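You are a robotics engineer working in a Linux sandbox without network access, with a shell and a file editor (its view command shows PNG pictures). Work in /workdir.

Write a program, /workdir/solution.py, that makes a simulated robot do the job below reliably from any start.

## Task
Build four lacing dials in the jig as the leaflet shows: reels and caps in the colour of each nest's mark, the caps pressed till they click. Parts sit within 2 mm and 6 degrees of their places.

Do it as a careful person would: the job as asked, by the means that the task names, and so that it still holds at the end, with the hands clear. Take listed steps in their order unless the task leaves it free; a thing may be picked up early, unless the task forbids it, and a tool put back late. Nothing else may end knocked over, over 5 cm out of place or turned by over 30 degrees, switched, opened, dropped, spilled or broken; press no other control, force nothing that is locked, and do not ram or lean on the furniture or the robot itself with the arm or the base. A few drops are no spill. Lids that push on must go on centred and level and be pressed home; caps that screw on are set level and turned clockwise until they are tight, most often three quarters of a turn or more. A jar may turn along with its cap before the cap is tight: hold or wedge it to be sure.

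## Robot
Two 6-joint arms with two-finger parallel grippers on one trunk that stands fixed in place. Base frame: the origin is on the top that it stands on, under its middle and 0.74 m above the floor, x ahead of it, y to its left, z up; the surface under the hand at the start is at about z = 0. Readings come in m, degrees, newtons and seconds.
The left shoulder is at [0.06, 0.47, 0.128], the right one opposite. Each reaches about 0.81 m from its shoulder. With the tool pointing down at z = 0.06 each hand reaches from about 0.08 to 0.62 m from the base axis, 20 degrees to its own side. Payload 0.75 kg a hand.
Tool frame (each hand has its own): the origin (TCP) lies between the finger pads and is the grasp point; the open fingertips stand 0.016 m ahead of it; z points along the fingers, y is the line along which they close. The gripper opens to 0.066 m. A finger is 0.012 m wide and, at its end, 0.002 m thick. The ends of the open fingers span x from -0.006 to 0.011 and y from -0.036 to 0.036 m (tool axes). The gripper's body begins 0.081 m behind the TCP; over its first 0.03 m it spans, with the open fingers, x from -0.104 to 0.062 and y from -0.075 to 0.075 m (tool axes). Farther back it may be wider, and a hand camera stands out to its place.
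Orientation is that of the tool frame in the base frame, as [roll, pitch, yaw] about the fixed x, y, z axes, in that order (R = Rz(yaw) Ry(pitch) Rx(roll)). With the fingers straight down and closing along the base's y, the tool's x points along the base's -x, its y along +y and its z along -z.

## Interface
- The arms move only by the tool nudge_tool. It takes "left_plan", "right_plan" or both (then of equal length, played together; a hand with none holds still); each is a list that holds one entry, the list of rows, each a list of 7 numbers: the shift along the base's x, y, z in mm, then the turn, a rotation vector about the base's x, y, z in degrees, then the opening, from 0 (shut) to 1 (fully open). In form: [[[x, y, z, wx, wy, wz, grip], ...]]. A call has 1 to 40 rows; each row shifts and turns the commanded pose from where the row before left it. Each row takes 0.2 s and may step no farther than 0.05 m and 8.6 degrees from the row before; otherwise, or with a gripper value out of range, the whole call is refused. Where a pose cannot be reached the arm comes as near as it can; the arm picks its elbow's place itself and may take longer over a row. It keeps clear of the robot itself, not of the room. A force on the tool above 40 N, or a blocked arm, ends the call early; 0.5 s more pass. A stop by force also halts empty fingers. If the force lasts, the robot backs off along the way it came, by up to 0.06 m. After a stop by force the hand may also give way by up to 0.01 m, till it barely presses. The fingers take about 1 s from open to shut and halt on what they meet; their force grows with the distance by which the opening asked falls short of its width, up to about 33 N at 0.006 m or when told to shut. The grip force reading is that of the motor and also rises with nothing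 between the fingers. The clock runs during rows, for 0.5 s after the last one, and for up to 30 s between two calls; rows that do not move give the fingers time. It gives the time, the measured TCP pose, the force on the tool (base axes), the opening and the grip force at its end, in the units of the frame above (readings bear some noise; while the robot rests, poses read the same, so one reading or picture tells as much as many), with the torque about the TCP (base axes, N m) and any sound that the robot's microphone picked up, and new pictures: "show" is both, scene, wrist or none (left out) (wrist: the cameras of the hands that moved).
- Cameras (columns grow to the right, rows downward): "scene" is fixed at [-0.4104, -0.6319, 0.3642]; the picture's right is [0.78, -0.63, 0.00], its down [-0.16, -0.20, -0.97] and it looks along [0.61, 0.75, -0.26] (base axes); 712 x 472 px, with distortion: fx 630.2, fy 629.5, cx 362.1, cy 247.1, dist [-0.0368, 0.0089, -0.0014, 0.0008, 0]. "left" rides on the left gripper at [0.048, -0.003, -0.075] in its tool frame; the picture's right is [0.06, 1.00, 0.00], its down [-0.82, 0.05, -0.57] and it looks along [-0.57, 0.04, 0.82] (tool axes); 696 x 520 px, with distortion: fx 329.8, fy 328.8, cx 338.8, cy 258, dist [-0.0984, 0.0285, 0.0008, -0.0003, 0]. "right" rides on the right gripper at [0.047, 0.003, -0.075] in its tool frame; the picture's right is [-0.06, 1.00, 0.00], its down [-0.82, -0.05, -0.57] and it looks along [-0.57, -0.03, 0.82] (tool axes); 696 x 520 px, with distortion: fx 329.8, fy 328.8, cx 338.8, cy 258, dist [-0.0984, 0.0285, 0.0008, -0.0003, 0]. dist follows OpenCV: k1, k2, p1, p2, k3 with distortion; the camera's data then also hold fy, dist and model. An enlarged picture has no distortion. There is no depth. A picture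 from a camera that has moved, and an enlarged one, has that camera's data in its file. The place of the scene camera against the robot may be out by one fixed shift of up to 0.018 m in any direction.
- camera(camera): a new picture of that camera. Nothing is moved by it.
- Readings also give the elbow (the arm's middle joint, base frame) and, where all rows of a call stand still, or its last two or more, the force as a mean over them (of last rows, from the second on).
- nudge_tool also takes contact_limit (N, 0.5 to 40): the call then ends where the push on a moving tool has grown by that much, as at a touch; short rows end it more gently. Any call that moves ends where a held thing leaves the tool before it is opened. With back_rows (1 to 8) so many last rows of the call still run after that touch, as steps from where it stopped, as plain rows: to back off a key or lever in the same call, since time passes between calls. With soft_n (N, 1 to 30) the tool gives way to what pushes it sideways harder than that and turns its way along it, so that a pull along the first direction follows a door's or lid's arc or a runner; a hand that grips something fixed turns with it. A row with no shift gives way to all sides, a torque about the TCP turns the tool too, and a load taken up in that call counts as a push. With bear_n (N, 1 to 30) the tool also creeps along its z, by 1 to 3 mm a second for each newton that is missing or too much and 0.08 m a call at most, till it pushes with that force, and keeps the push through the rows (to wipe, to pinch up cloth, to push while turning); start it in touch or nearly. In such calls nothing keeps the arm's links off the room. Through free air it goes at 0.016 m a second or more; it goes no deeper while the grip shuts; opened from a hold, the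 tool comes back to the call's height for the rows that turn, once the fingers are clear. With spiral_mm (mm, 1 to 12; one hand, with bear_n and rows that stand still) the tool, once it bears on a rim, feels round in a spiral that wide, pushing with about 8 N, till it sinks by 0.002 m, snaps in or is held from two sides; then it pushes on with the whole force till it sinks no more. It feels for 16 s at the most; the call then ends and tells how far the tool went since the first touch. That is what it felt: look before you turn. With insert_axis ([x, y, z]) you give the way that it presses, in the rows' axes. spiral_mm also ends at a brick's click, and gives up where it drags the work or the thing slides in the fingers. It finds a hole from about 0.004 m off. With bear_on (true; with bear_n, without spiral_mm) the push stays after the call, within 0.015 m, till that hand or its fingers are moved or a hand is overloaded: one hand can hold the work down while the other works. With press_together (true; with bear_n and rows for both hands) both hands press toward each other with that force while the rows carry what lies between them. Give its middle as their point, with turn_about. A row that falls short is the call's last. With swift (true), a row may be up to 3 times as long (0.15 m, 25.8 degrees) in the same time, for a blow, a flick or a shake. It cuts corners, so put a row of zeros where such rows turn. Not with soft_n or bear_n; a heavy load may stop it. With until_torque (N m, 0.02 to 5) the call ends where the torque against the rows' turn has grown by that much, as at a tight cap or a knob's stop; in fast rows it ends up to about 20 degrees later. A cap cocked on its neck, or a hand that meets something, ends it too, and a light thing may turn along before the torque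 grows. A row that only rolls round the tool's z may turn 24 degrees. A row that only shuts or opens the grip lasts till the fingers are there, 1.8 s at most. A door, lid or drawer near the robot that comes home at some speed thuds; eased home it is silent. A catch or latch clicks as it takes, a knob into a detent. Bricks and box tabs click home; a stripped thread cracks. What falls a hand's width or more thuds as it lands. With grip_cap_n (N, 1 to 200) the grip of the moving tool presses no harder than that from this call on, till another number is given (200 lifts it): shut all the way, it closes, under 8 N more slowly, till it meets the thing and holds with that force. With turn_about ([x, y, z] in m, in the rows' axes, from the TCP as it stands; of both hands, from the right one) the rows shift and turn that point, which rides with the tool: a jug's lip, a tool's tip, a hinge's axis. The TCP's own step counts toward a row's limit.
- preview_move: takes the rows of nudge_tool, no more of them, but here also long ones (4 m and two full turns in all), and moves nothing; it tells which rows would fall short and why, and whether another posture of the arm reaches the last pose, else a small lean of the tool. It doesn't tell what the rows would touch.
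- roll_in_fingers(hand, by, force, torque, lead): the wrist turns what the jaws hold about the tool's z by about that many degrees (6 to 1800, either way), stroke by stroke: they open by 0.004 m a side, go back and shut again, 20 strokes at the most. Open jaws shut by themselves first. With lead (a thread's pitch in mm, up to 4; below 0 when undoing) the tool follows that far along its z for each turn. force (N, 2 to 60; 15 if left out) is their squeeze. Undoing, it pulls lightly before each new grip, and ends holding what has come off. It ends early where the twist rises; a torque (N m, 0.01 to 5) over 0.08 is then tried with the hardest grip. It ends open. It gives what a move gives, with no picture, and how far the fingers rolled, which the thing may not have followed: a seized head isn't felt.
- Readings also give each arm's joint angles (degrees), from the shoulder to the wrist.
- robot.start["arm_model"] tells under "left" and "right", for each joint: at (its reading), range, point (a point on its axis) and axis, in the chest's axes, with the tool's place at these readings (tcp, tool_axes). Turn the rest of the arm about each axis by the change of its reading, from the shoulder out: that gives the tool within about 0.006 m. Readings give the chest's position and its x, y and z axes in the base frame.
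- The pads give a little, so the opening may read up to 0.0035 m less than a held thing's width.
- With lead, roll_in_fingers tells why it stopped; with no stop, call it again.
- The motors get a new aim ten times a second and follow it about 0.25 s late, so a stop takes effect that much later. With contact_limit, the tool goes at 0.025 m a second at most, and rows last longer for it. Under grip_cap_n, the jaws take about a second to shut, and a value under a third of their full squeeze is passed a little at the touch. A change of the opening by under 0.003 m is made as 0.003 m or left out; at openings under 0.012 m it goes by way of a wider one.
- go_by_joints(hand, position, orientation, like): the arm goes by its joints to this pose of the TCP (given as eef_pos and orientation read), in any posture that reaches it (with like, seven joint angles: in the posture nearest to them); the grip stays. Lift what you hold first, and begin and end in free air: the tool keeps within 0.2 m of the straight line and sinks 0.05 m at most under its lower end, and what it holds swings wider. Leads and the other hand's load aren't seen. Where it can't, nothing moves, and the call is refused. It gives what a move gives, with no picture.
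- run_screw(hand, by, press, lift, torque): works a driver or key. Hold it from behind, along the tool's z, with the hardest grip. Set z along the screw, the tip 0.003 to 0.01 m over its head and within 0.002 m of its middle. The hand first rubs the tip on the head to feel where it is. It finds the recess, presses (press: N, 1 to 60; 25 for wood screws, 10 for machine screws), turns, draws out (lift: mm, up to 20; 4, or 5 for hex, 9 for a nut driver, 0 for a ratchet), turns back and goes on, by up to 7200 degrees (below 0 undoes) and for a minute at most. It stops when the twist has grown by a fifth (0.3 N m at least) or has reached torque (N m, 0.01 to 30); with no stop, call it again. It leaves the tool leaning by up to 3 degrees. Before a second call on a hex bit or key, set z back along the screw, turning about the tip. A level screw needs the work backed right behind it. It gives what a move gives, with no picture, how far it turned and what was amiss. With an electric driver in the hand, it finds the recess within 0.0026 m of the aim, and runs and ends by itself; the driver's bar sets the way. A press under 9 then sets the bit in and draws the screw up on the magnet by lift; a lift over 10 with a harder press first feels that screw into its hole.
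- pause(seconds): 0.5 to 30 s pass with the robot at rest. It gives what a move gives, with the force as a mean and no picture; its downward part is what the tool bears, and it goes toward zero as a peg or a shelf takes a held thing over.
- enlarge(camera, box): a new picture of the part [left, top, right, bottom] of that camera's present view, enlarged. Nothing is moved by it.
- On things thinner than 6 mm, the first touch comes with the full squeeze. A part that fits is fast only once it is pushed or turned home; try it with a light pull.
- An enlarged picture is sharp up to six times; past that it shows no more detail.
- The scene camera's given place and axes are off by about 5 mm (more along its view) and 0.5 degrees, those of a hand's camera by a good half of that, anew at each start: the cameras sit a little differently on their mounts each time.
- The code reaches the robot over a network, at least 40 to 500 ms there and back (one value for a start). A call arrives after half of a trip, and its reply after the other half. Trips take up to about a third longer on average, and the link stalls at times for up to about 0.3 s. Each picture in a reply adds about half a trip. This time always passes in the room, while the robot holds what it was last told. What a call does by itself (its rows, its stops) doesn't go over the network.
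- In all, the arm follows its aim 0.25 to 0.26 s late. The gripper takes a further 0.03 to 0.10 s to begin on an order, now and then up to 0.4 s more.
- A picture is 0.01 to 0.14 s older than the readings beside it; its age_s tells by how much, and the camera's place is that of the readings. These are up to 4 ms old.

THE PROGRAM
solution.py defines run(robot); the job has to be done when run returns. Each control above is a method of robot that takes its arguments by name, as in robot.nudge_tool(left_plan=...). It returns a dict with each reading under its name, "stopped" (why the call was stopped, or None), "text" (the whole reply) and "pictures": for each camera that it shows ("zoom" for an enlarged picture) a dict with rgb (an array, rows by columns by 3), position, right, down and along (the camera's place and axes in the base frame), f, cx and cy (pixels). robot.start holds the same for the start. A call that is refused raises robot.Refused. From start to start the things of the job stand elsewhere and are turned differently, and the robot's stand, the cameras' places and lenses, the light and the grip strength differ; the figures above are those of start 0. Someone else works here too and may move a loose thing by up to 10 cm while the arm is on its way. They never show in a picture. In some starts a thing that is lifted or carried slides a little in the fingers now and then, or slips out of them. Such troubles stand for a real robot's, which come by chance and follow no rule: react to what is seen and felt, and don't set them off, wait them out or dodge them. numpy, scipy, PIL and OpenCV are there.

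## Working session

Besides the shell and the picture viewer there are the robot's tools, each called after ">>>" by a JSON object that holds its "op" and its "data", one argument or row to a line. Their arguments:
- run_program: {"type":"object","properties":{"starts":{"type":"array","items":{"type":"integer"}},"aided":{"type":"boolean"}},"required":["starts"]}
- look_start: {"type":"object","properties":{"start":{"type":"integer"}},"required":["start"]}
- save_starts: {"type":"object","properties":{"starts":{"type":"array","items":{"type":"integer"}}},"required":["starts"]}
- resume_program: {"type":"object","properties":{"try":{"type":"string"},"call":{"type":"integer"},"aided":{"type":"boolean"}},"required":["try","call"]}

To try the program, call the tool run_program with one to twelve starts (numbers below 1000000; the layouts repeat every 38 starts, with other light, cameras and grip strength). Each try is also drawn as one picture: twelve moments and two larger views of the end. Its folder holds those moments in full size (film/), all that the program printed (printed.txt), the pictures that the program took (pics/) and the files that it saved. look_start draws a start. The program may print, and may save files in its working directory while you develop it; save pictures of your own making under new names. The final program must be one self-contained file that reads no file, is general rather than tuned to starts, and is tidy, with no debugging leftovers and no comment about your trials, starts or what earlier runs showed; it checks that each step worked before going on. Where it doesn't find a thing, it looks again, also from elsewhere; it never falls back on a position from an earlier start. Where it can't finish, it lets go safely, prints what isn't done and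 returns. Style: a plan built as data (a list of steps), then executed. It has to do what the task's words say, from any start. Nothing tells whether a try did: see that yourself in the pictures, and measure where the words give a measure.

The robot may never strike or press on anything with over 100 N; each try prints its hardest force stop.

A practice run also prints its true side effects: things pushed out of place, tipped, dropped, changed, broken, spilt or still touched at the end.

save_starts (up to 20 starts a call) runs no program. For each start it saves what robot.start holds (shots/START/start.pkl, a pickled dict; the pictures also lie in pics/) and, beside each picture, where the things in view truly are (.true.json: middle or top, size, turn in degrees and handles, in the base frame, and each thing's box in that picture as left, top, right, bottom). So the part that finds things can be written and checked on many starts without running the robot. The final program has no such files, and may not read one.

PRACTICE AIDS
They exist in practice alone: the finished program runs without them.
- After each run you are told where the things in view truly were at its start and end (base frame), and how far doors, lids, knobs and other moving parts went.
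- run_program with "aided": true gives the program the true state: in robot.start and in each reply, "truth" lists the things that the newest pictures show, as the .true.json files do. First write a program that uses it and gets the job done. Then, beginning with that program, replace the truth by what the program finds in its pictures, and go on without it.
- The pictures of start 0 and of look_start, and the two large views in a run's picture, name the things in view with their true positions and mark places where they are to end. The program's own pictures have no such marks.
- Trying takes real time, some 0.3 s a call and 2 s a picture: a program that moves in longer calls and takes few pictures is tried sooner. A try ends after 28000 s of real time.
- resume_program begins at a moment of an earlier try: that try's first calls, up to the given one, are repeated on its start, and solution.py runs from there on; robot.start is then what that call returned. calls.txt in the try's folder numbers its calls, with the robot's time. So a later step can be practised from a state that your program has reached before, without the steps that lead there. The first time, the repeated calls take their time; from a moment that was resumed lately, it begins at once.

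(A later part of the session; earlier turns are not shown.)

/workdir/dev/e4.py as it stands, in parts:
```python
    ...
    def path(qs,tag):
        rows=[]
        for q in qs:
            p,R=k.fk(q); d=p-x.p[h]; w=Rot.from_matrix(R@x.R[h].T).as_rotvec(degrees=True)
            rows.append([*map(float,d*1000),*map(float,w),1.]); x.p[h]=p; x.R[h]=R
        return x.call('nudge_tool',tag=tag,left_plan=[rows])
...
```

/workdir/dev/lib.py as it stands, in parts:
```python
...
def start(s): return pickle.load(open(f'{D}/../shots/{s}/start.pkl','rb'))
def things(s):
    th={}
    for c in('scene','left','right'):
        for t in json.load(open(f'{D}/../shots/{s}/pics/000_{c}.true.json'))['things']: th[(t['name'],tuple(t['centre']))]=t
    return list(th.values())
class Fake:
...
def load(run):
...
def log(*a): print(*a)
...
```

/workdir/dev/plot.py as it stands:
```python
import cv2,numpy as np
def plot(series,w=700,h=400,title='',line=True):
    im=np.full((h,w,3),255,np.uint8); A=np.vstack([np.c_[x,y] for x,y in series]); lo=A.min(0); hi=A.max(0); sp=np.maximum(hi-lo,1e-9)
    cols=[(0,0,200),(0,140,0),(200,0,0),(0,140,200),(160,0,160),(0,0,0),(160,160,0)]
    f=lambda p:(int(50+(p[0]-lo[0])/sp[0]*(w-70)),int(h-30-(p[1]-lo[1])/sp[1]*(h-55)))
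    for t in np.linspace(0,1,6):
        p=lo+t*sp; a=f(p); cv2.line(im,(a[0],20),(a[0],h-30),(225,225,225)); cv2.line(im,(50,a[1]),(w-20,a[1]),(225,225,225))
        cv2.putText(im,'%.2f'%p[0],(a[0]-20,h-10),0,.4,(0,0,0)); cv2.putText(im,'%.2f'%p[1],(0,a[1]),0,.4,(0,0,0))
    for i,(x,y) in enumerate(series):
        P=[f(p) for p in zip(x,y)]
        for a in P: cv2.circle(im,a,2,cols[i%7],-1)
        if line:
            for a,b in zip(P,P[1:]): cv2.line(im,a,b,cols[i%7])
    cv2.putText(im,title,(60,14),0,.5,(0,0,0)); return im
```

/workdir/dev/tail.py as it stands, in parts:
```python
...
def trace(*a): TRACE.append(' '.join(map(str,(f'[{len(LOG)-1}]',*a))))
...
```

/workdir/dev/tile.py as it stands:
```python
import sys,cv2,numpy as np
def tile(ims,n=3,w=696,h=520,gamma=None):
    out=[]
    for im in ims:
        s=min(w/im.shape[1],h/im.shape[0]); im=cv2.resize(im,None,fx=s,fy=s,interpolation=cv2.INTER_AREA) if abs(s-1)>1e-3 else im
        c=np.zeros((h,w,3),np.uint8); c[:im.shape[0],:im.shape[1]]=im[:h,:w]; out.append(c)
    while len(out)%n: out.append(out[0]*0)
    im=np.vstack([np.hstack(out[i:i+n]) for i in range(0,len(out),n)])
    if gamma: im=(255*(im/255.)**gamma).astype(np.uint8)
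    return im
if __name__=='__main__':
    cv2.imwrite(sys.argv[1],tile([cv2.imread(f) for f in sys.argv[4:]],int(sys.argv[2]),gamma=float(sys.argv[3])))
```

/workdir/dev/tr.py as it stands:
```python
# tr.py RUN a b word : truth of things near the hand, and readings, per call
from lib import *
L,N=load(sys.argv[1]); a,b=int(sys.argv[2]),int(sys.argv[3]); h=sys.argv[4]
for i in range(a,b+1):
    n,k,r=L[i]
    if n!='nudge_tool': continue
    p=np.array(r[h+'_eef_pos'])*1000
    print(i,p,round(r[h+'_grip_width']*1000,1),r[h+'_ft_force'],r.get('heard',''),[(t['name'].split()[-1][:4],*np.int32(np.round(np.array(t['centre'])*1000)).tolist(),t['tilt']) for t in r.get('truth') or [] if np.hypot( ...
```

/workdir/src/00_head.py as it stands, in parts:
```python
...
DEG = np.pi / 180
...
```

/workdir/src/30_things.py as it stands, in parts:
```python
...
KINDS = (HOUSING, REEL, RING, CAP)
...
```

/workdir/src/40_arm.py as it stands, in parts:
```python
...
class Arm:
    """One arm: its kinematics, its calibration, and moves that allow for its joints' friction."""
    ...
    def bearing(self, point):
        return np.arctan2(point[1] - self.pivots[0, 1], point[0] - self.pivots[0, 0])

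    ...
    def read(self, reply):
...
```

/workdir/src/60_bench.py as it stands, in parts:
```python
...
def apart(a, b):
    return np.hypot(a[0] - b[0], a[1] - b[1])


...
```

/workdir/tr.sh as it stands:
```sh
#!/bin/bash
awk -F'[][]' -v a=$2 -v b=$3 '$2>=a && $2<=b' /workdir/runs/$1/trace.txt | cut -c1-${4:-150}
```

```bash
cd /workdir && cat > ev.sh <<'E'
#!/bin/bash
# ev.sh RUN a b : the notable lines of a run between two calls
grep -E "^\[[0-9]+\] (\*|set down|grip)" runs/$1/trace.txt | sed 's/ratchet //g;s/  */ /g;s/\[ /[/g;s/\* //' | awk -v a=$2 -v b=$3 -F'[][]' '$2>=a && $2<=b' | cut -c1-${4:-150}
E
chmod +x ev.sh; echo "# 2"; ./ev.sh 028_start2 285 330; grep -E "^\[(3[0-2][0-9])\] +(try|in|held)" runs/028_start2/trace.txt | cut -c1-150; echo "# 3";  ./ev.sh 028_start3 140 200; echo "# 7"; ./ev.sh 028_start7 135 270
```

```text
# 2
[285] DROP housing
[285] let fall
[291] identify housing 0.92 0.92 [233.56 97.22 8.37] 1 -1.4 [([233, 96, 10], 65.0, 0, [0.0, 0.02])]
[301] grip 27.799999999999997 32.9 [-0.03 -0.24 -0.14]
[316] seated hous l 1 [-0.62 0.83 0.02] [1.27 0.84 0.15] 0.73 90 [([327, 34, 23], 90.0, 0, [0.013, 0.033])]
[324] grip 27.3 32.9 [-0.07 -0.18 0.28]
[305] held housing [  3.73   0.34  22.48] [ 0.08 -0.37 -0.13] [-0.07 -0.21  0.31] 0.8 77
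[311]   try housing [-0.80  0.60  0.95] [-0.38  0.49 -2.15]
[311]   in housing [-0.38  0.49 -0.05] [-1.4, 1.5, 1.3]
[328] held housing [  0.87   0.34  22.53] [ 0.35 -0.05  0.50] [ 0.63 -0.46  1.69] 0.91 94
# 3
[140] DROP ring
[140] let fall
[146] identify ring 0.85 0.84 [315.80 -38.31 19.19] 178 15.2 [([314, -37, 20], -19.0, 180, [0.016, 0.024])]
[146] == 0 pale ring left [315 -38 18] [60 -40] right [290 280 13] [45 59] 74.7
[152] identify ring 0.92 0.79 [315.90 -37.72 19.21] 179 15.5 [([314, -37, 20], -19.0, 180, [0.016, 0.024])]
[156] grip 27.0 33.4 [-0.82 -0.12 -0.11]
[162] set down [0.05 -0.41 0.42] 79.95588258104956
[168] identify ring 0.72 0.67 [293.38 283.56 15.84] 91 1.4 [([291, 284, 15], -44.0, 90, [-0.003, 0.032])]
[168] == 0 pale ring left [294 284 12] [33 -40] right [290 279 6] [0 50] 19.2
[172] identify ring 0.62 0.59 [293.43 284.24 13.99] 88 -0.3 [([291, 284, 15], -44.0, 90, [-0.003, 0.032])]
[176] grip 0.0 25.9 [0.93 -1.78 0.73]
[177] the fingers missed the ring
[179] == 0 pale ring left [293 284 12] [57 -40] right [290 280 6] [0 47] 18.4
[183] identify ring no 0.17 [293.46 284.26 14.22] 
[183] the ring does not show clearly
[189] identify ring 0.98 0.94 [260.05 272.07 3.08] 1 -0.5 [([257, 273, 4], 177.0, 0, [0.0, 0.008])]
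[197] grip 27.400000000000002 32.7 [-0.85 -0.50 -0.31]
# 7
[136] seated ratc l 1 [1.16 0.10 -0.24] [0.22 0.24 0.00] 0.84 97 [([328, 199, 28], -12.0, 0, [0.024, 0.032])]
[136] == 0 blue cap left [447 10 3] [-45 12] direct [320 200 28] [0 12] 17.7
[144] grip 0.0 19.8 [-0.84 0.78 -0.84]
[145] the fingers missed the cap
[147] == 0 blue cap left [446 9 3] [-209 -12] direct [320 200 28] [0 -12] 20.4
[150] the cap is not where it was
[152] == 0 blue cap right [172 -354 3] [44 -23] relay [230 20 2] [-29 -23] 47.2
[164] grip 34.3 27.7 [-0.45 -0.84 -0.83]
[169] set down [0.00 0.16 -0.16] 0.16572015020264044
[181] grip 34.3 28.2 [-0.41 0.37 -0.17]
[184] ! nudge_tool None ["left hand out of reach, approached as far as the arm can: row 1 (row 1: the arm would meet the robot's body; short by 0.012 
[185] DROP cap
[185] let fall
[191] identify cap 0.98 0.66 [236.54 210.44 6.04] 178 -0.1 [([243, 210, 6], -83.0, 180, [0.0, 0.011])]
[191] == 0 blue cap left [236 210 7] [1 -40] right [190 170 16] [-105 59] 70.5
[195] identify cap 0.97 0.67 [236.43 209.69 5.14] 178 -1.0 [([243, 210, 6], -83.0, 180, [0.0, 0.011])]
[200] grip 32.9 27.5 [-1.25 0.93 0.77]
[206] set down [-0.34 -2.65 1.32] 81.48483218753108
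[212] identify cap 0.97 0.7 [178.64 138.83 6.94] 175 -0.0 [([185, 139, 6], 174.0, 180, [0.0, 0.011])]
[212] == 0 blue cap left [178 138 7] [-11 -33] right [190 170 16] [-105 59] 72.4
[216] identify cap 0.97 0.7 [179.00 138.59 4.83] 173 -2.5 [([185, 139, 6], 174.0, 180, [0.0, 0.011])]
[221] grip 32.9 27.7 [-0.30 0.15 1.15]
[227] set down [-0.47 -2.08 1.10] 82.88599752117076
[233] identify cap 0.56 0.5 [191.66 161.54 11.67] 88 -5.8 [([197, 162, 18], 162.0, 90, [-0.003, 0.038])]
[237] identify cap 0.7 0.82 [190.89 160.96 17.27] 90 -0.1 [([197, 162, 18], 162.0, 90, [-0.003, 0.038])]
[237] == 0 blue cap left [191 162 14] [-94 -23] right [190 170 8] [-105 50] 32.8
[241] identify cap 0.5 0.0 [191.06 157.67 11.99] 102 -5.8 [([197, 162, 18], 162.0, 90, [-0.003, 0.038])]
[241] the cap does not show clearly
[247] identify cap 0.56 0.0 [203.82 159.78 -12.24] 96 -30.0 [([197, 162, 18], 162.0, 90, [-0.003, 0.038])]
[251] identify cap 0.69 0.83 [190.73 161.63 16.97] 90 -0.4 [([197, 162, 18], 162.0, 90, [-0.003, 0.038])]
[251] == 0 blue cap left [191 162 14] [-94 -23] right [190 170 8] [-105 50] 32.8
[255] identify cap 0.51 0.0 [191.15 157.26 10.50] 103 -7.2 [([197, 162, 18], 162.0, 90, [-0.003, 0.038])]
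[255] the cap does not show clearly
[261] identify cap 0.56 0.0 [204.02 159.70 -12.61] 96 -30.3 [([197, 162, 18], 162.0, 90, [-0.003, 0.038])]
[265] identify cap 0.69 0.82 [190.65 161.27 16.77] 90 -0.6 [([197, 162, 18], 162.0, 90, [-0.003, 0.038])]
[265] == 0 blue cap left [190 162 14] [-94 -23] right [190 170 8] [-105 50] 32.8
[269] identify cap 0.49 0.0 [191.11 157.90 13.26] 102 -4.5 [([197, 162, 18], 162.0, 90, [-0.003, 0.038])]
[269] the cap does not show clearly
```

```bash
cd /workdir && echo "# 9"; ./ev.sh 028_start9 216 345 135; echo "# 14"; ./ev.sh 028_start14 575 615 230 | head -24; cd dev; python3 - <<'E'
from lib import *
L,N=load('028_start2'); last=None
for i,(n,k,r) in enumerate(L):
    for t in r.get('truth') or []:
        if 'housing' in t['name'] and abs(t['centre'][1]-.034)<.01 and abs(t['centre'][0]-.327)<.01:
            cur=(t['centre'],t['tilt'])
            if cur!=last and i>310: print(i,cur,t['yaw'])
            last=cur
E
```

```text
# 9
[216] DROP ring
[216] let fall
[222] identify ring 0.89 0.81 [267.09 31.69 3.31] 179 -0.5 [([266, 34, 4], 15.0, 180, [0.0, 0.008])]
[222] == 0 pale ring left [267 31 2] [-7 12] right [290 280 2] [-14 12] 126.0
[226] identify ring 0.94 0.74 [266.52 32.11 3.86] 177 -0.3 [([266, 34, 4], 15.0, 180, [0.0, 0.008])]
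[230] grip 27.5 32.8 [-0.86 1.17 -1.85]
[235] set down [0.37 0.03 0.21] 177.55215770689242
[241] identify ring 0.97 0.89 [291.36 279.86 3.57] 178 -0.5 [([289, 282, 4], 7.0, 180, [0.0, 0.008])]
[241] == 0 pale ring left [291 279 3] [-70 -40] right [290 280 13] [30 59] 64.4
[245] identify ring 0.97 0.91 [292.04 279.70 3.88] 178 -0.1 [([289, 282, 4], 7.0, 180, [0.0, 0.008])]
[249] grip 27.0 32.4 [-0.42 0.64 -0.04]
[255] set down [0.45 -1.65 0.59] 78.98716634587572
[261] identify ring 0.96 0.65 [244.35 134.11 5.64] 177 1.5 [([243, 134, 4], -77.0, 180, [0.0, 0.008])]
[261] == 0 pale ring left [244 133 3] [9 -40] right [289 280 12] [30 59] 73.1
[265] identify ring 0.97 0.83 [244.44 132.57 4.45] 178 0.5 [([243, 134, 4], -77.0, 180, [0.0, 0.008])]
[269] grip 26.9 33.1 [0.70 -1.69 0.70]
[271] ! nudge_tool stopped in row 13 (left hand): the held thing left the tool; the commanded pose is now the measured one ['stopped in
[271] the left hand was stopped
[277] identify ring 0.97 0.77 [211.77 189.86 0.40] 5 -4.0 [([210, 191, 4], -174.0, 0, [0.0, 0.008])]
[285] grip 27.400000000000002 32.6 [0.61 0.33 -0.10]
[289] DROP ring
[289] let fall
[295] identify ring 0.79 0.7 [373.14 28.29 12.95] 139 1.3 [([373, 30, 12], 52.0, 139, [-0.004, 0.029])]
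[295] == 0 pale ring left [373 28 9] [-179 -12] right [289 280 12] [-90 59] 77.5
[299] identify ring 0.85 0.77 [374.27 27.00 12.74] 135 0.5 [([373, 30, 12], 52.0, 139, [-0.004, 0.029])]
[303] grip 27.099999999999998 32.8 [-0.02 -0.31 -0.15]
[310] set down [0.54 -1.59 0.10] 64.14418142239212
[316] identify ring 0.97 0.93 [290.92 280.56 11.48] 10 6.2 [([289, 288, 4], 125.0, 180, [0.0, 0.008]), ([289, 282, 12], -135.0, 10, [0.
[316] == 0 pale ring left [290 280 10] [-21 0] right [290 280 4] [-14 5] -8.4
[320] identify ring 0.97 0.92 [291.67 280.43 11.87] 10 6.5 [([289, 288, 4], 125.0, 180, [0.0, 0.008]), ([289, 282, 12], -135.0, 10, [0.
[324] grip 27.799999999999997 33.0 [-0.22 -0.58 -0.41]
[330] set down [3.85 -3.20 4.98] 8.47637095219953
[336] identify ring 0.97 0.9 [293.61 277.43 11.21] 2 7.5 [([292, 284, 4], 125.0, 180, [0.0, 0.008]), ([292, 279, 12], -127.0, 0, [0.008
[336] == 0 pale ring left [293 277 10] [-26 0] right [290 280 3] [-14 1] -9.4
[340] identify ring 0.96 0.91 [294.28 277.21 12.18] 2 8.5 [([292, 284, 4], 125.0, 180, [0.0, 0.008]), ([292, 279, 12], -127.0, 0, [0.00
[340] the ring does not show clearly
# 14
[577] grip 11.4 29.8 [0.05 0.16 0.30]
[593] seated reel l 1 [0.22 0.53 -0.42] [0.35 -0.19 -0.00] 0.88 106 [([227, -83, 24], -73.0, 0, [0.016, 0.032])]
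[593] == 3 red reel left [66 349 11] [-59 -40] relay [310 -30 11] [75 -40] 54.6
[594] ! preview_move None ["left hand would fall short: row 18 (row 18: the arm would meet the robot's body; short by 0.004 m and 1.0 degrees; no clear posture reaches the last pose from here)"]
[595] ! preview_move None ["left hand would fall short: row 21 (row 21: the arm would meet the robot's body; short by 0.004 m and 1.0 degrees; no clear posture reaches the last pose from here)"]
[595] == 3 red reel left [66 349 11] [-59 -40] relay [310 -30 11] [75 -40] 74.6
[596] ! preview_move None ["left hand would fall short: row 18 (row 18: the arm would meet the robot's body; short by 0.004 m and 1.0 degrees; no clear posture reaches the last pose from here)"]
[597] ! preview_move None ["left hand would fall short: row 21 (row 21: the arm would meet the robot's body; short by 0.004 m and 1.0 degrees; no clear posture reaches the last pose from here)"]
[597] == 3 red reel left [66 349 11] [-59 -40] relay [310 -30 11] [75 -40] 94.6
[598] ! preview_move None ["left hand would fall short: row 18 (row 18: the arm would meet the robot's body; short by 0.004 m and 1.0 degrees; no clear posture reaches the last pose from here)"]
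[599] ! preview_move None ["left hand would fall short: row 21 (row 21: the arm would meet the robot's body; short by 0.004 m and 1.0 degrees; no clear posture reaches the last pose from here)"]
[599] == 3 red reel left [66 349 11] [-30 -40] relay [310 -30 11] [75 -40] 103.0
[600] ! preview_move None ["left hand would fall short: row 18, 22 (row 18: the arm would meet the robot's body; short by 0.011 m and 2.0 degrees; no clear posture reaches the last pose from here)"]
[601] ! preview_move None ["left hand would fall short: row 21, 25 (row 21: the arm would meet the robot's body; short by 0.011 m and 2.0 degrees; no clear posture reaches the last pose from here)"]
[601] == 3 red reel left [66 349 11] [-210 54] relay [310 -30 11] [-90 54] 115.0
[601] == 3 red reel left [66 349 11] [-59 -40] relay [310 -30 11] [75 -40] 114.6
[602] ! preview_move None ["left hand would fall short: row 18 (row 18: the arm would meet the robot's body; short by 0.004 m and 1.0 degrees; no clear posture reaches the last pose from here)"]
[603] ! preview_move None ["left hand would fall short: row 21 (row 21: the arm would meet the robot's body; short by 0.004 m and 1.0 degrees; no clear posture reaches the last pose from here)"]
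[603] == 3 red reel left [66 349 11] [-30 -40] relay [310 -30 11] [75 -40] 123.0
[604] ! preview_move None ["left hand would fall short: row 18, 22 (row 18: the arm would meet the robot's body; short by 0.011 m and 2.0 degrees; no clear posture reaches the last pose from here)"]
[605] ! preview_move None ["left hand would fall short: row 21, 25 (row 21: the arm would meet the robot's body; short by 0.011 m and 2.0 degrees; no clear posture reaches the last pose from here)"]
[605] == 3 red reel left [66 349 11] [-210 54] relay [310 -30 11] [-90 54] 135.0
[605] == 3 red reel left [66 349 11] [-59 -40] relay [310 -30 11] [75 -40] 134.6
[606] ! preview_move None ["left hand would fall short: row 18 (row 18: the arm would meet the robot's body; short by 0.004 m and 1.0 degrees; no clear posture reaches the last pose from here)"]
311 ([0.326, 0.033, 0.024], 0) 89.0
312 ([0.326, 0.034, 0.024], 0) 89.0
313 ([0.327, 0.034, 0.023], 0) 90.0
570 ([0.327, 0.034, 0.023], 1) 90.0
571 ([0.327, 0.034, 0.023], 0) 90.0
656 ([0.327, 0.034, 0.022], 0) 90.0
657 ([0.328, 0.034, 0.024], 0) 90.0
658 ([0.328, 0.035, 0.027], 0) 90.0
659 ([0.328, 0.034, 0.025], 6) 91.0
```

```bash
cd /workdir && ./tr.sh 028_start2 650 662 170; cd dev; python3 tr.py 028_start2 654 661 right | cut -c1-220; python3 - <<'E'
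from lib import *
L,N=load('028_start14'); a=Arm(Fake(L[0][2]),'left'); print(a.pivots, np.degrees(a.limits))
last=None
for i,(n,k,r) in enumerate(L):
    for t in r.get('truth') or []:
        if 'red lace reel' in t['name'] and t['centre'][0]<.15 and t['centre']!=last: print(i,t['centre']); last=t['centre']
import collections
P=collections.Counter()
for s in range(38):
    try: st=start(s)
    except Exception as e: continue
    A=[Arm(Fake(st),h) for h in('left','right')]
    out=[]
    for t in things(s):
        if t['name']=='leaflet': continue
        c=np.array(t['centre'])*1000
        for a in A:
            d=apart(c,a.pivots[0])
            if d<230: out.append((t['name'][-7:],a.name[0],int(d),int(-a.side*a.bearing(c)/DEG)))
    if out: print(s,np.int32(A[0].pivots[0]),out)
E
```

```text
[650]   settle [-0.15 -1.06 -3.39] [-0.28  0.09  0.03]
[651]   settle [ 0.42  0.05  0.92] [ 0.02 -0.02  0.06]
[652]   try cap [ 0.42  0.05  3.32] [ 0.99  0.79 -2.29]
[653]   in cap [ 0.31  0.35 -0.47] [2.9, 3.6, 1.6]
[654]   press 8 [-0.00 -0.00 -0.40] [-2.9, -5.6, 6.1] 
[655]   press 15 [ 0.33 -0.01 -0.92] [3.0, 7.3, 15.8] 
[656] *   ! nudge_tool None ['heard: snap']
[656]   press 21 [ 0.46 -0.29 -1.96] [3.1, 6.1, 21.6] snap
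[661] jig [ 0.19 -0.05 -0.54] 0.2825142120671555 209 0.95
[662] * seated cap r 1 [ 1.14  0.68  1.47] [ 5.44 -2.07 -0.00] 0.98 98 [([328, 34, 33], -136.0, 6, [0.025, 0.041])]
[662] == 2 red cap right [ 309 -213    3] [ 29   0] direct [329 -32  28] [ 0  0] 7.5
654 [ 331.30   33.80   46.00] 34.2 [-2.9, -5.6, 6.1]  [('reel', 327, 34, 23, 0), ('hous', 327, 34, 23, 0), ('ring', 327, 34, 27, 0), ('cap', 327, 34, 32, 0)]
655 [ 331.60   33.80   45.50] 34.2 [3.0, 7.3, 15.8]  [('reel', 327, 34, 23, 0), ('hous', 327, 34, 23, 0), ('ring', 327, 34, 27, 0), ('cap', 327, 34, 31, 0)]
656 [ 331.70   33.60   44.50] 34.2 [3.1, 6.1, 21.6] snap [('reel', 327, 34, 23, 0), ('hous', 327, 34, 22, 0), ('ring', 327, 34, 27, 0), ('cap', 327, 34, 30, 0)]
657 [ 331.70   34.00   46.20] 34.2 [-5.6, -10.1, -1.8]  [('reel', 327, 34, 25, 0), ('hous', 328, 34, 24, 0), ('ring', 327, 34, 28, 0), ('cap', 328, 34, 32, 0)]
658 [ 332.00   34.50   49.30] 34.2 [-3.8, -8.9, -1.8]  [('reel', 328, 35, 28, 0), ('hous', 328, 35, 27, 0), ('ring', 327, 35, 31, 0), ('cap', 328, 35, 35, 0)]
659 [ 332.20   34.80   49.20] 43.2 [-0.5, 0.9, 0.4]  [('reel', 328, 35, 26, 6), ('hous', 328, 34, 25, 6), ('ring', 327, 34, 29, 6), ('cap', 328, 34, 33, 6)]
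660 [ 331.80   34.10   81.30] 43.2 [-3.6, -7.6, -1.7]  [('reel', 328, 35, 26, 6), ('hous', 328, 34, 25, 6), ('ring', 327, 34, 29, 6), ('cap', 328, 34, 33, 6)]
[[  59.90  470.00   80.20]
 [  59.90  470.00  128.20]
 [ 168.80  320.50  371.80]
 [ 285.60  160.30  398.00]
 [ 344.00   80.20  411.20]
 [ 342.90   81.50  306.40]] [[-175.00  175.00]
 [-104.00   70.00]
 [   2.00  178.00]
 [-175.00  175.00]
 [-105.00  126.00]
 [-175.00  175.00]]
31 [0.058, 0.35, 0.008]
0 [  60  469   79] [('ce reel', 'l', 224, 35), ('ce reel', 'l', 203, 67), ('ial cap', 'r', 153, 61)]
1 [  60  470   80] [('ce reel', 'l', 170, 64)]
2 [  59  470   79] [('housing', 'l', 174, 1), ('et ring', 'r', 142, 39)]
3 [  59  469   80] [('et ring', 'r', 154, 99), ('et ring', 'r', 151, 1)]
4 [  60  470   80] [('et ring', 'r', 207, 44)]
5 [  60  470   80] [('et ring', 'r', 136, 21), ('housing', 'l', 164, 58)]
6 [  60  470   80] [('ce reel', 'l', 224, -4)]
7 [  60  469   80] [('housing', 'l', 202, -3), ('et ring', 'r', 206, 35), ('ial cap', 'r', 159, 46)]
8 [  60  470   80] [('et ring', 'r', 185, 60), ('ial cap', 'r', 162, 0)]
9 [  59  470   80] [('et ring', 'r', 206, 24)]
10 [  59  470   80] [('housing', 'l', 142, 94), ('housing', 'l', 183, -45), ('ial cap', 'r', 204, 14)]
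11 [  60  470   80] [('ce reel', 'l', 185, 20), ('et ring', 'r', 154, 85), ('ial cap', 'r', 226, 6)]
12 [  59  469   80] [('et ring', 'r', 217, 37), ('et ring', 'r', 181, 0), ('et ring', 'r', 209, -31), ('ial cap', 'r', 148, 47)]
13 [  60  470   80] [('ce reel', 'l', 151, 62), ('et ring', 'r', 196, -8)]
14 [  59  470   80] [('et ring', 'r', 152, 101), ('et ring', 'r', 170, 51), ('housing', 'l', 212, 25)]
15 [  59  470   79] [('ce reel', 'r', 223, 57), ('ce reel', 'r', 176, 110), ('et ring', 'l', 224, 110), ('ial cap', 'l', 226, 64)]
16 [  60  470   80] [('ce reel', 'l', 195, 31)]
17 [  60  469   79] [('housing', 'l', 209, 34), ('ial cap', 'r', 177, -8)]
18 [  60  470   80] [('ce reel', 'l', 186, 40), ('ce reel', 'l', 156, -24), ('housing', 'l', 175, 15), ('ial cap', 'r', 182, 44)]
19 [  59  469   80] [('et ring', 'r', 181, 56), ('et ring', 'r', 202, -5), ('housing', 'l', 212, 83), ('ce reel', 'l', 149, -1)]
20 [  60  469   80] [('housing', 'l', 227, -1), ('et ring', 'r', 196, 39), ('ce reel', 'l', 223, 78)]
21 [  60  470   80] [('ce reel', 'l', 133, 10), ('ial cap', 'r', 177, 72)]
22 [  60  470   80] [('housing', 'l', 160, 70)]
23 [  60  469   80] [('ial cap', 'r', 174, 84)]
24 [  60  470   80] [('ial cap', 'r', 229, 23)]
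25 [  60  469   80] [('housing', 'l', 154, -2), ('ial cap', 'r', 158, 18)]
26 [  59  469   79] [('ce reel', 'l', 196, 19), ('housing', 'l', 161, 86), ('ce reel', 'l', 170, -38), ('ial cap', 'r', 154, 81)]
27 [  60  470   80] [('housing', 'l', 181, 59)]
29 [  60  470   80] [('housing', 'l', 191, 24), ('ce reel', 'l', 136, 3), ('et ring', 'r', 138, 90)]
30 [  60  470   80] [('et ring', 'r', 190, 27), ('ce reel', 'l', 218, 46), ('et ring', 'r', 159, 2), ('ial cap', 'r', 137, 43)]
31 [  59  470   79] [('ce reel', 'l', 170, 64)]
32 [  60  470   79] [('housing', 'l', 224, 55), ('housing', 'l', 207, -18)]
33 [  59  470   80] [('housing', 'l', 215, 13)]
34 [  59  469   80] [('ce reel', 'l', 182, 72), ('et ring', 'r', 201, 61), ('ce reel', 'l', 227, -13), ('ial cap', 'r', 223, 1)]
35 [  60  470   80] [('ial cap', 'r', 223, -19), ('ial cap', 'r', 194, 66)]
36 [  59  470   80] [('ce reel', 'l', 176, 51)]
37 [  59  470   79] [('et ring', 'r', 195, 60), ('et ring', 'r', 210, 25), ('ial cap', 'r', 200, -3)]
```

```bash
cd /workdir/dev && cat x7.py; cat > rel.py <<'E'
# how the tool moves between the last push and the release
from lib import *
rows=[]
for d in sorted(glob.glob(f'{D}/../runs/{sys.argv[1]}*')):
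    if not os.path.exists(d+'/log.pkl'): continue
    L,N=load(os.path.basename(d))
    for i,t,n in N:
        if t!='seated': continue
        h='left' if 'left_plan' in L[i-2][1] else 'right'
        P=lambda j: np.array(L[j][2][h+'_eef_pos'])*1000
        rows.append((n['kind'],*(P(i-4)-P(i-5)),*(P(i-3)-P(i-4)),*(P(i-5)-P(i-6))))
for k in KINDS:
    a=np.array([r[1:] for r in rows if r[0]==k.name],float)
    f=lambda x:np.percentile(x,(0,10,50,90,100))
    print(k.name[:4],len(a),'relax z',f(a[:,2]),'xy',f(np.hypot(a[:,0],a[:,1]))[2:],'| open z',f(a[:,5])[::2],'xy',f(np.hypot(a[:,3],a[:,4]))[2:])
E
python3 rel.py 02[4678]
```

```text
def experiment(robot):
    job=Job(robot); left,arm=job.arms
    job.park(left); go(job.bench,arm,stance_at(300,-300,150))
    rng=np.random.default_rng(1); out=[]
    while len(out)<1300:
        s=facing(arm,(rng.uniform(-80,230),rng.uniform(-660,60),rng.choice([5,5,35,62,120])),rng.uniform(-np.pi,np.pi),rng.choice(LEANS))
        q=arm.angles_for(s,12*DEG,82*DEG)
        if q is None or abs(q[5])>160*DEG or hand_pose(s)(BODY)[:,2].min()<6: continue
        if np.hypot(*(s[:2]-arm.pivots[0,:2]))<110 or (s[0]>150 and rng.random()<.6): continue
        path=np.linspace(arm.angles,q,9)[1:]
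        rows=arm.rows([arm.chain(a)[0] for a in path],longest=np.inf)
        t=robot.rb.preview_move(right_plan=[rows])['text']
        out.append((s,q,t))
    pickle.dump(out,open('map.pkl','wb'))
    say(sum('every row' in t for s,q,t in out))Traceback (most recent call last):
  File "/workdir/dev/rel.py", line 11, in <module>
    rows.append((n['kind'],*(P(i-4)-P(i-5)),*(P(i-3)-P(i-4)),*(P(i-5)-P(i-6))))
                                    ~^^^^^
  File "/workdir/dev/rel.py", line 10, in <lambda>
    P=lambda j: np.array(L[j][2][h+'_eef_pos'])*1000
                         ~~~~~~~^^^^^^^^^^^^^^
KeyError: 'right_eef_pos'
```

```bash
cd /workdir/dev && python3 - <<'E'
s=open('rel.py').read()
s=s.replace("P=lambda j: np.array(L[j][2][h+'_eef_pos'])*1000","P=lambda j: np.array(L[j][2][h+'_eef_pos'])*1000 if h+'_eef_pos' in L[j][2] else P(j-1)")
open('rel.py','w').write(s)
E
python3 rel.py 02[4678]; ls ../runs/025_start3
```

```text
hous 44 relax z [-0.20 -0.10  0.10  0.50  2.60] xy [ 0.14  0.36  1.14] | open z [-0.50  0.10  0.90] xy [ 0.22  0.73  1.13]
reel 38 relax z [-2.60 -0.40 -0.10  0.35  2.40] xy [ 0.32  1.00  1.36] | open z [-0.40  0.10  0.70] xy [ 0.22  0.57  1.55]
ratc 25 relax z [-0.30 -0.10  0.00  0.36  1.80] xy [ 0.22  0.77  1.06] | open z [-2.30  0.10  0.30] xy [ 0.20  0.98  1.12]
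cap 19 relax z [ 0.00  0.08  0.10  0.52  3.10] xy [ 0.10  0.39  0.58] | open z [-0.40  0.00  0.90] xy [ 0.32  0.87  1.12]
calls.txt
film
film.png
log.pkl
map.pkl
pics
printed.txt
solution.py
trace.txt
```

```bash
cd /workdir && cat > dev/st4.py <<'E'
import sys,glob,re,numpy as np
np.set_printoptions(suppress=True,precision=2,linewidth=170,floatmode='fixed',sign=' ')
R={}
for pre in sys.argv[1:]:
  for f in glob.glob(f'/workdir/runs/{pre}*/trace.txt'):
    for l in open(f):
        m=re.match(r'\[(\d+)\] \* seated (\w+) (\w) (\d+) \[(.*?)\] \[(.*?)\] (\S+) (\d+) (.*)',l)
        if m:
            t=np.array(m[5].split(),float); r=np.array(m[6].split(),float)
            R.setdefault(m[2],[]).append((np.hypot(*t[:2]),t[2],np.hypot(*r[:2]),abs(r[2]),float(m[7])))
            if np.hypot(*r[:2])>3 or np.hypot(*t[:2])>1.5 or t[2]>1.3 or float(m[7])<.55: print(f.split('/')[-2],l.strip()[:140])
for k,a in R.items():
    a=np.array(a); print(k,len(a),*(f'{n}{np.percentile(a[:,i],p)}' for i,(n,p) in enumerate((('xy',(50,90,100)),('z',(0,50,90,100)),('tilt',(50,90,100)),('yaw',(50,100)),('share',(0,10))))))
E
python3 dev/st4.py 024 026 027 028
```

```text
028_start2 [662] * seated cap r 1 [ 1.14  0.68  1.47] [ 5.44 -2.07 -0.00] 0.98 98 [([328, 34, 33], -136.0, 6, [0.025, 0.041])]
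hous 44 xy[ 0.83  1.05  1.32] z[-1.04  0.03  0.51  1.10] tilt[ 1.66  2.34  2.72] yaw[ 0.47  7.86] share[ 0.58  0.69]
reel 38 xy[ 0.52  0.96  1.17] z[-1.43 -0.49 -0.11  0.09] tilt[ 0.60  1.01  2.03] yaw[ 0.00  0.00] share[ 0.69  0.85]
ratc 25 xy[ 0.91  1.21  1.44] z[-1.71 -0.44 -0.24 -0.06] tilt[ 0.63  1.38  2.17] yaw[ 0.00  0.00] share[ 0.79  0.83]
cap 19 xy[ 0.53  0.98  1.43] z[-0.34  0.06  0.32  1.47] tilt[ 0.44  0.81  5.82] yaw[ 0.00  0.00] share[ 0.86  0.87]
```

```bash
cd /workdir && ls -la . src dev | head -100 && wc -l src/*.py && cat build.sh
```

```text
.:
total 172
drwxr-xr-x 12 agent agent   4096 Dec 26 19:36 .
drwxr-xr-x 22 root  root    4096 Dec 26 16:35 ..
drwxr-xr-x  2 agent agent   4096 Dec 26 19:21 __pycache__
-rwxr-xr-x  1 agent agent    239 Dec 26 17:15 build.sh
drwxr-xr-x  2 agent agent   4096 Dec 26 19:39 dev
-rw-r--r--  1 agent agent    304 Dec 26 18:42 ed.py
-rwxr-xr-x  1 agent agent    252 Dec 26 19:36 ev.sh
-rw-r--r--  1 agent agent    399 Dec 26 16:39 mont.py
drwxr-xr-x  2 agent agent   4096 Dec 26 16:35 pics
drwxr-xr-x 54 agent agent   4096 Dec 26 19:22 runs
drwxr-xr-x 50 agent agent   4096 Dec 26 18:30 shots
-rw-r--r--  1 agent agent 102332 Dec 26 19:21 solution.py
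drwxr-xr-x  2 agent agent   4096 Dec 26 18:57 src
drwxr-xr-x  2 agent agent   4096 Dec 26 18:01 src_bak1
drwxr-xr-x  2 agent agent   4096 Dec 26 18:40 src_bak2
drwxr-xr-x  3 agent agent   4096 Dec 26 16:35 start0
-rw-r--r--  1 agent agent    365 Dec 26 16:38 survey.py
-rwxr-xr-x  1 agent agent    105 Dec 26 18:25 tr.sh
drwxr-xr-x  2 agent agent   4096 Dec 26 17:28 v

dev:
total 85328
drwxr-xr-x  2 agent agent     4096 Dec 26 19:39 .
drwxr-xr-x 12 agent agent     4096 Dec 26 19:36 ..
-rw-r--r--  1 agent agent      983 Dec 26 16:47 an4.py
-rw-r--r--  1 agent agent      687 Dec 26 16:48 an5.py
-rw-r--r--  1 agent agent     1020 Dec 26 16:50 an6.py
-rw-r--r--  1 agent agent     1000 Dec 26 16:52 an7.py
-rw-r--r--  1 agent agent     2186 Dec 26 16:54 an8.py
-rw-r--r--  1 agent agent      673 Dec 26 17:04 an9.py
-rw-r--r--  1 agent agent      274 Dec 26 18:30 c1.py
-rw-r--r--  1 agent agent      683 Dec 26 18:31 c2.py
-rw-r--r--  1 agent agent      740 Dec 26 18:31 c3.py
-rw-r--r--  1 agent agent     1051 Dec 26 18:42 c4.py
-rw-r--r--  1 agent agent     1283 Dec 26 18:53 c5.py
-rw-r--r--  1 agent agent     1595 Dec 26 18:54 c6.py
-rw-r--r--  1 agent agent      511 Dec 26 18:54 c7.py
-rw-r--r--  1 agent agent     2344 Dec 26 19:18 c8.py
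-rw-r--r--  1 agent agent      664 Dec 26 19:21 c9.py
-rw-r--r--  1 agent agent     1818 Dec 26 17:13 cover.py
-rw-r--r--  1 agent agent     1496 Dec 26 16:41 e2.py
-rw-r--r--  1 agent agent      636 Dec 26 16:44 e3.py
-rw-r--r--  1 agent agent      984 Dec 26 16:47 e4.py
-rw-r--r--  1 agent agent      578 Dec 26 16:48 e5.py
-rw-r--r--  1 agent agent     1516 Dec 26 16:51 e6.py
-rw-r--r--  1 agent agent     2490 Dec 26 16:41 explib.py
-rw-r--r--  1 agent agent      714 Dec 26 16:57 fing1.py
-rw-r--r--  1 agent agent     2692 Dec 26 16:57 fing2.py
-rw-r--r--  1 agent agent     1163 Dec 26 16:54 geo1.py
-rw-r--r--  1 agent agent      835 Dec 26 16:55 geo2.py
-rw-r--r--  1 agent agent     3921 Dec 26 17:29 geo3.py
-rw-r--r--  1 agent agent      321 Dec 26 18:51 jf.py
-rw-r--r--  1 agent agent     1348 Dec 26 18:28 jf2.py
-rw-r--r--  1 agent agent     3384 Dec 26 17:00 jig1.py
-rw-r--r--  1 agent agent     2133 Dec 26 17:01 jig2.py
-rw-r--r--  1 agent agent    16776 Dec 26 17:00 jigfits.pkl
-rw-r--r--  1 agent agent    30572 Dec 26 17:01 jigfits2.pkl
-rw-r--r--  1 agent agent      705 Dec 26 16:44 k.py
-rw-r--r--  1 agent agent     1383 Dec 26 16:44 kin0.py
-rw-r--r--  1 agent agent     2667 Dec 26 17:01 kin1.py
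-rw-r--r--  1 agent agent     2430 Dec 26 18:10 lib.py
-rw-r--r--  1 agent agent     1150 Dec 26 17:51 mv1.py
-rw-r--r--  1 agent agent     1256 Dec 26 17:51 mv2.py
-rw-r--r--  1 agent agent      564 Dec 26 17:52 mv3.py
-rw-r--r--  1 agent agent      917 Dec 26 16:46 plot.py
-rw-r--r--  1 agent agent   251785 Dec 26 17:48 post.pkl
-rw-r--r--  1 agent agent     2133 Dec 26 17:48 post1.py
-rw-r--r--  1 agent agent      459 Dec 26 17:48 post2.py
-rw-r--r--  1 agent agent      799 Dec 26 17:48 post3.py
-rw-r--r--  1 agent agent      640 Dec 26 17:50 post4.py
-rw-r--r--  1 agent agent      791 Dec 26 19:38 rel.py
-rw-r--r--  1 agent agent  2722398 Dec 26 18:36 sag.pkl
-rw-r--r--  1 agent agent      860 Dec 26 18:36 sag.py
-rw-r--r--  1 agent agent      739 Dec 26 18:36 sag2.py
-rw-r--r--  1 agent agent      340 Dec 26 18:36 sag3.py
-rw-r--r--  1 agent agent     1111 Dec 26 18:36 sag4.py
-rw-r--r--  1 agent agent      962 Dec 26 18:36 sag5.py
-rw-r--r--  1 agent agent 84040791 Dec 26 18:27 samples.pkl
-rw-r--r--  1 agent agent      932 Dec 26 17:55 seat1.py
-rw-r--r--  1 agent agent     1156 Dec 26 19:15 show.py
-rw-r--r--  1 agent agent      462 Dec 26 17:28 showaround.py
-rw-r--r--  1 agent agent      584 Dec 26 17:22 showheld.py
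-rw-r--r--  1 agent agent     1784 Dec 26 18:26 st1.py
-rw-r--r--  1 agent agent     1082 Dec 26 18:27 st2.py
-rw-r--r--  1 agent agent     2626 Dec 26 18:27 st3.py
-rw-r--r--  1 agent agent      865 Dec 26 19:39 st4.py
-rw-r--r--  1 agent agent     1076 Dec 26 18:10 sum.py
-rw-r--r--  1 agent agent      339 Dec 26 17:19 t1.py
-rw-r--r--  1 agent agent     1893 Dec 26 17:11 t2.py
-rw-r--r--  1 agent agent     1979 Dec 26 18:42 tail.py
-rw-r--r--  1 agent agent      647 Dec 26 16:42 tile.py
-rw-r--r--  1 agent agent      545 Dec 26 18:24 tr.py
-rw-r--r--  1 agent agent     2206 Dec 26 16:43 truecam.py
-rw-r--r--  1 agent agent      358 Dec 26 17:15 x1.py
-rw-r--r--  1 agent agent     1777 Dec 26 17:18 x2.py
-rw-r--r--  1 agent agent      513 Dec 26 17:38 x3.py
-rw-r--r--  1 agent agent     1329 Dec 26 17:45 x4.py
-rw-r--r--  1 agent agent     1040 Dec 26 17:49 x5.py
   73 src/00_head.py
   99 src/10_view.py
  170 src/20_fit.py
  159 src/30_things.py
  291 src/40_arm.py
  134 src/50_find.py
  143 src/55_hunt.py
  228 src/60_bench.py
   78 src/70_moves.py
  167 src/75_holds.py
  462 src/80_job.py
   55 src/90_plan.py
 2059 total
#!/bin/bash
# build.sh final | dev [experiment.py]
cd /workdir
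if [ "$1" = final ]; then cat src/*.py | grep -v '#D$' > solution.py; else cat src/*.py $2 dev/tail.py > solution.py; fi
python3 -m py_compile solution.py && wc -l solution.py
```

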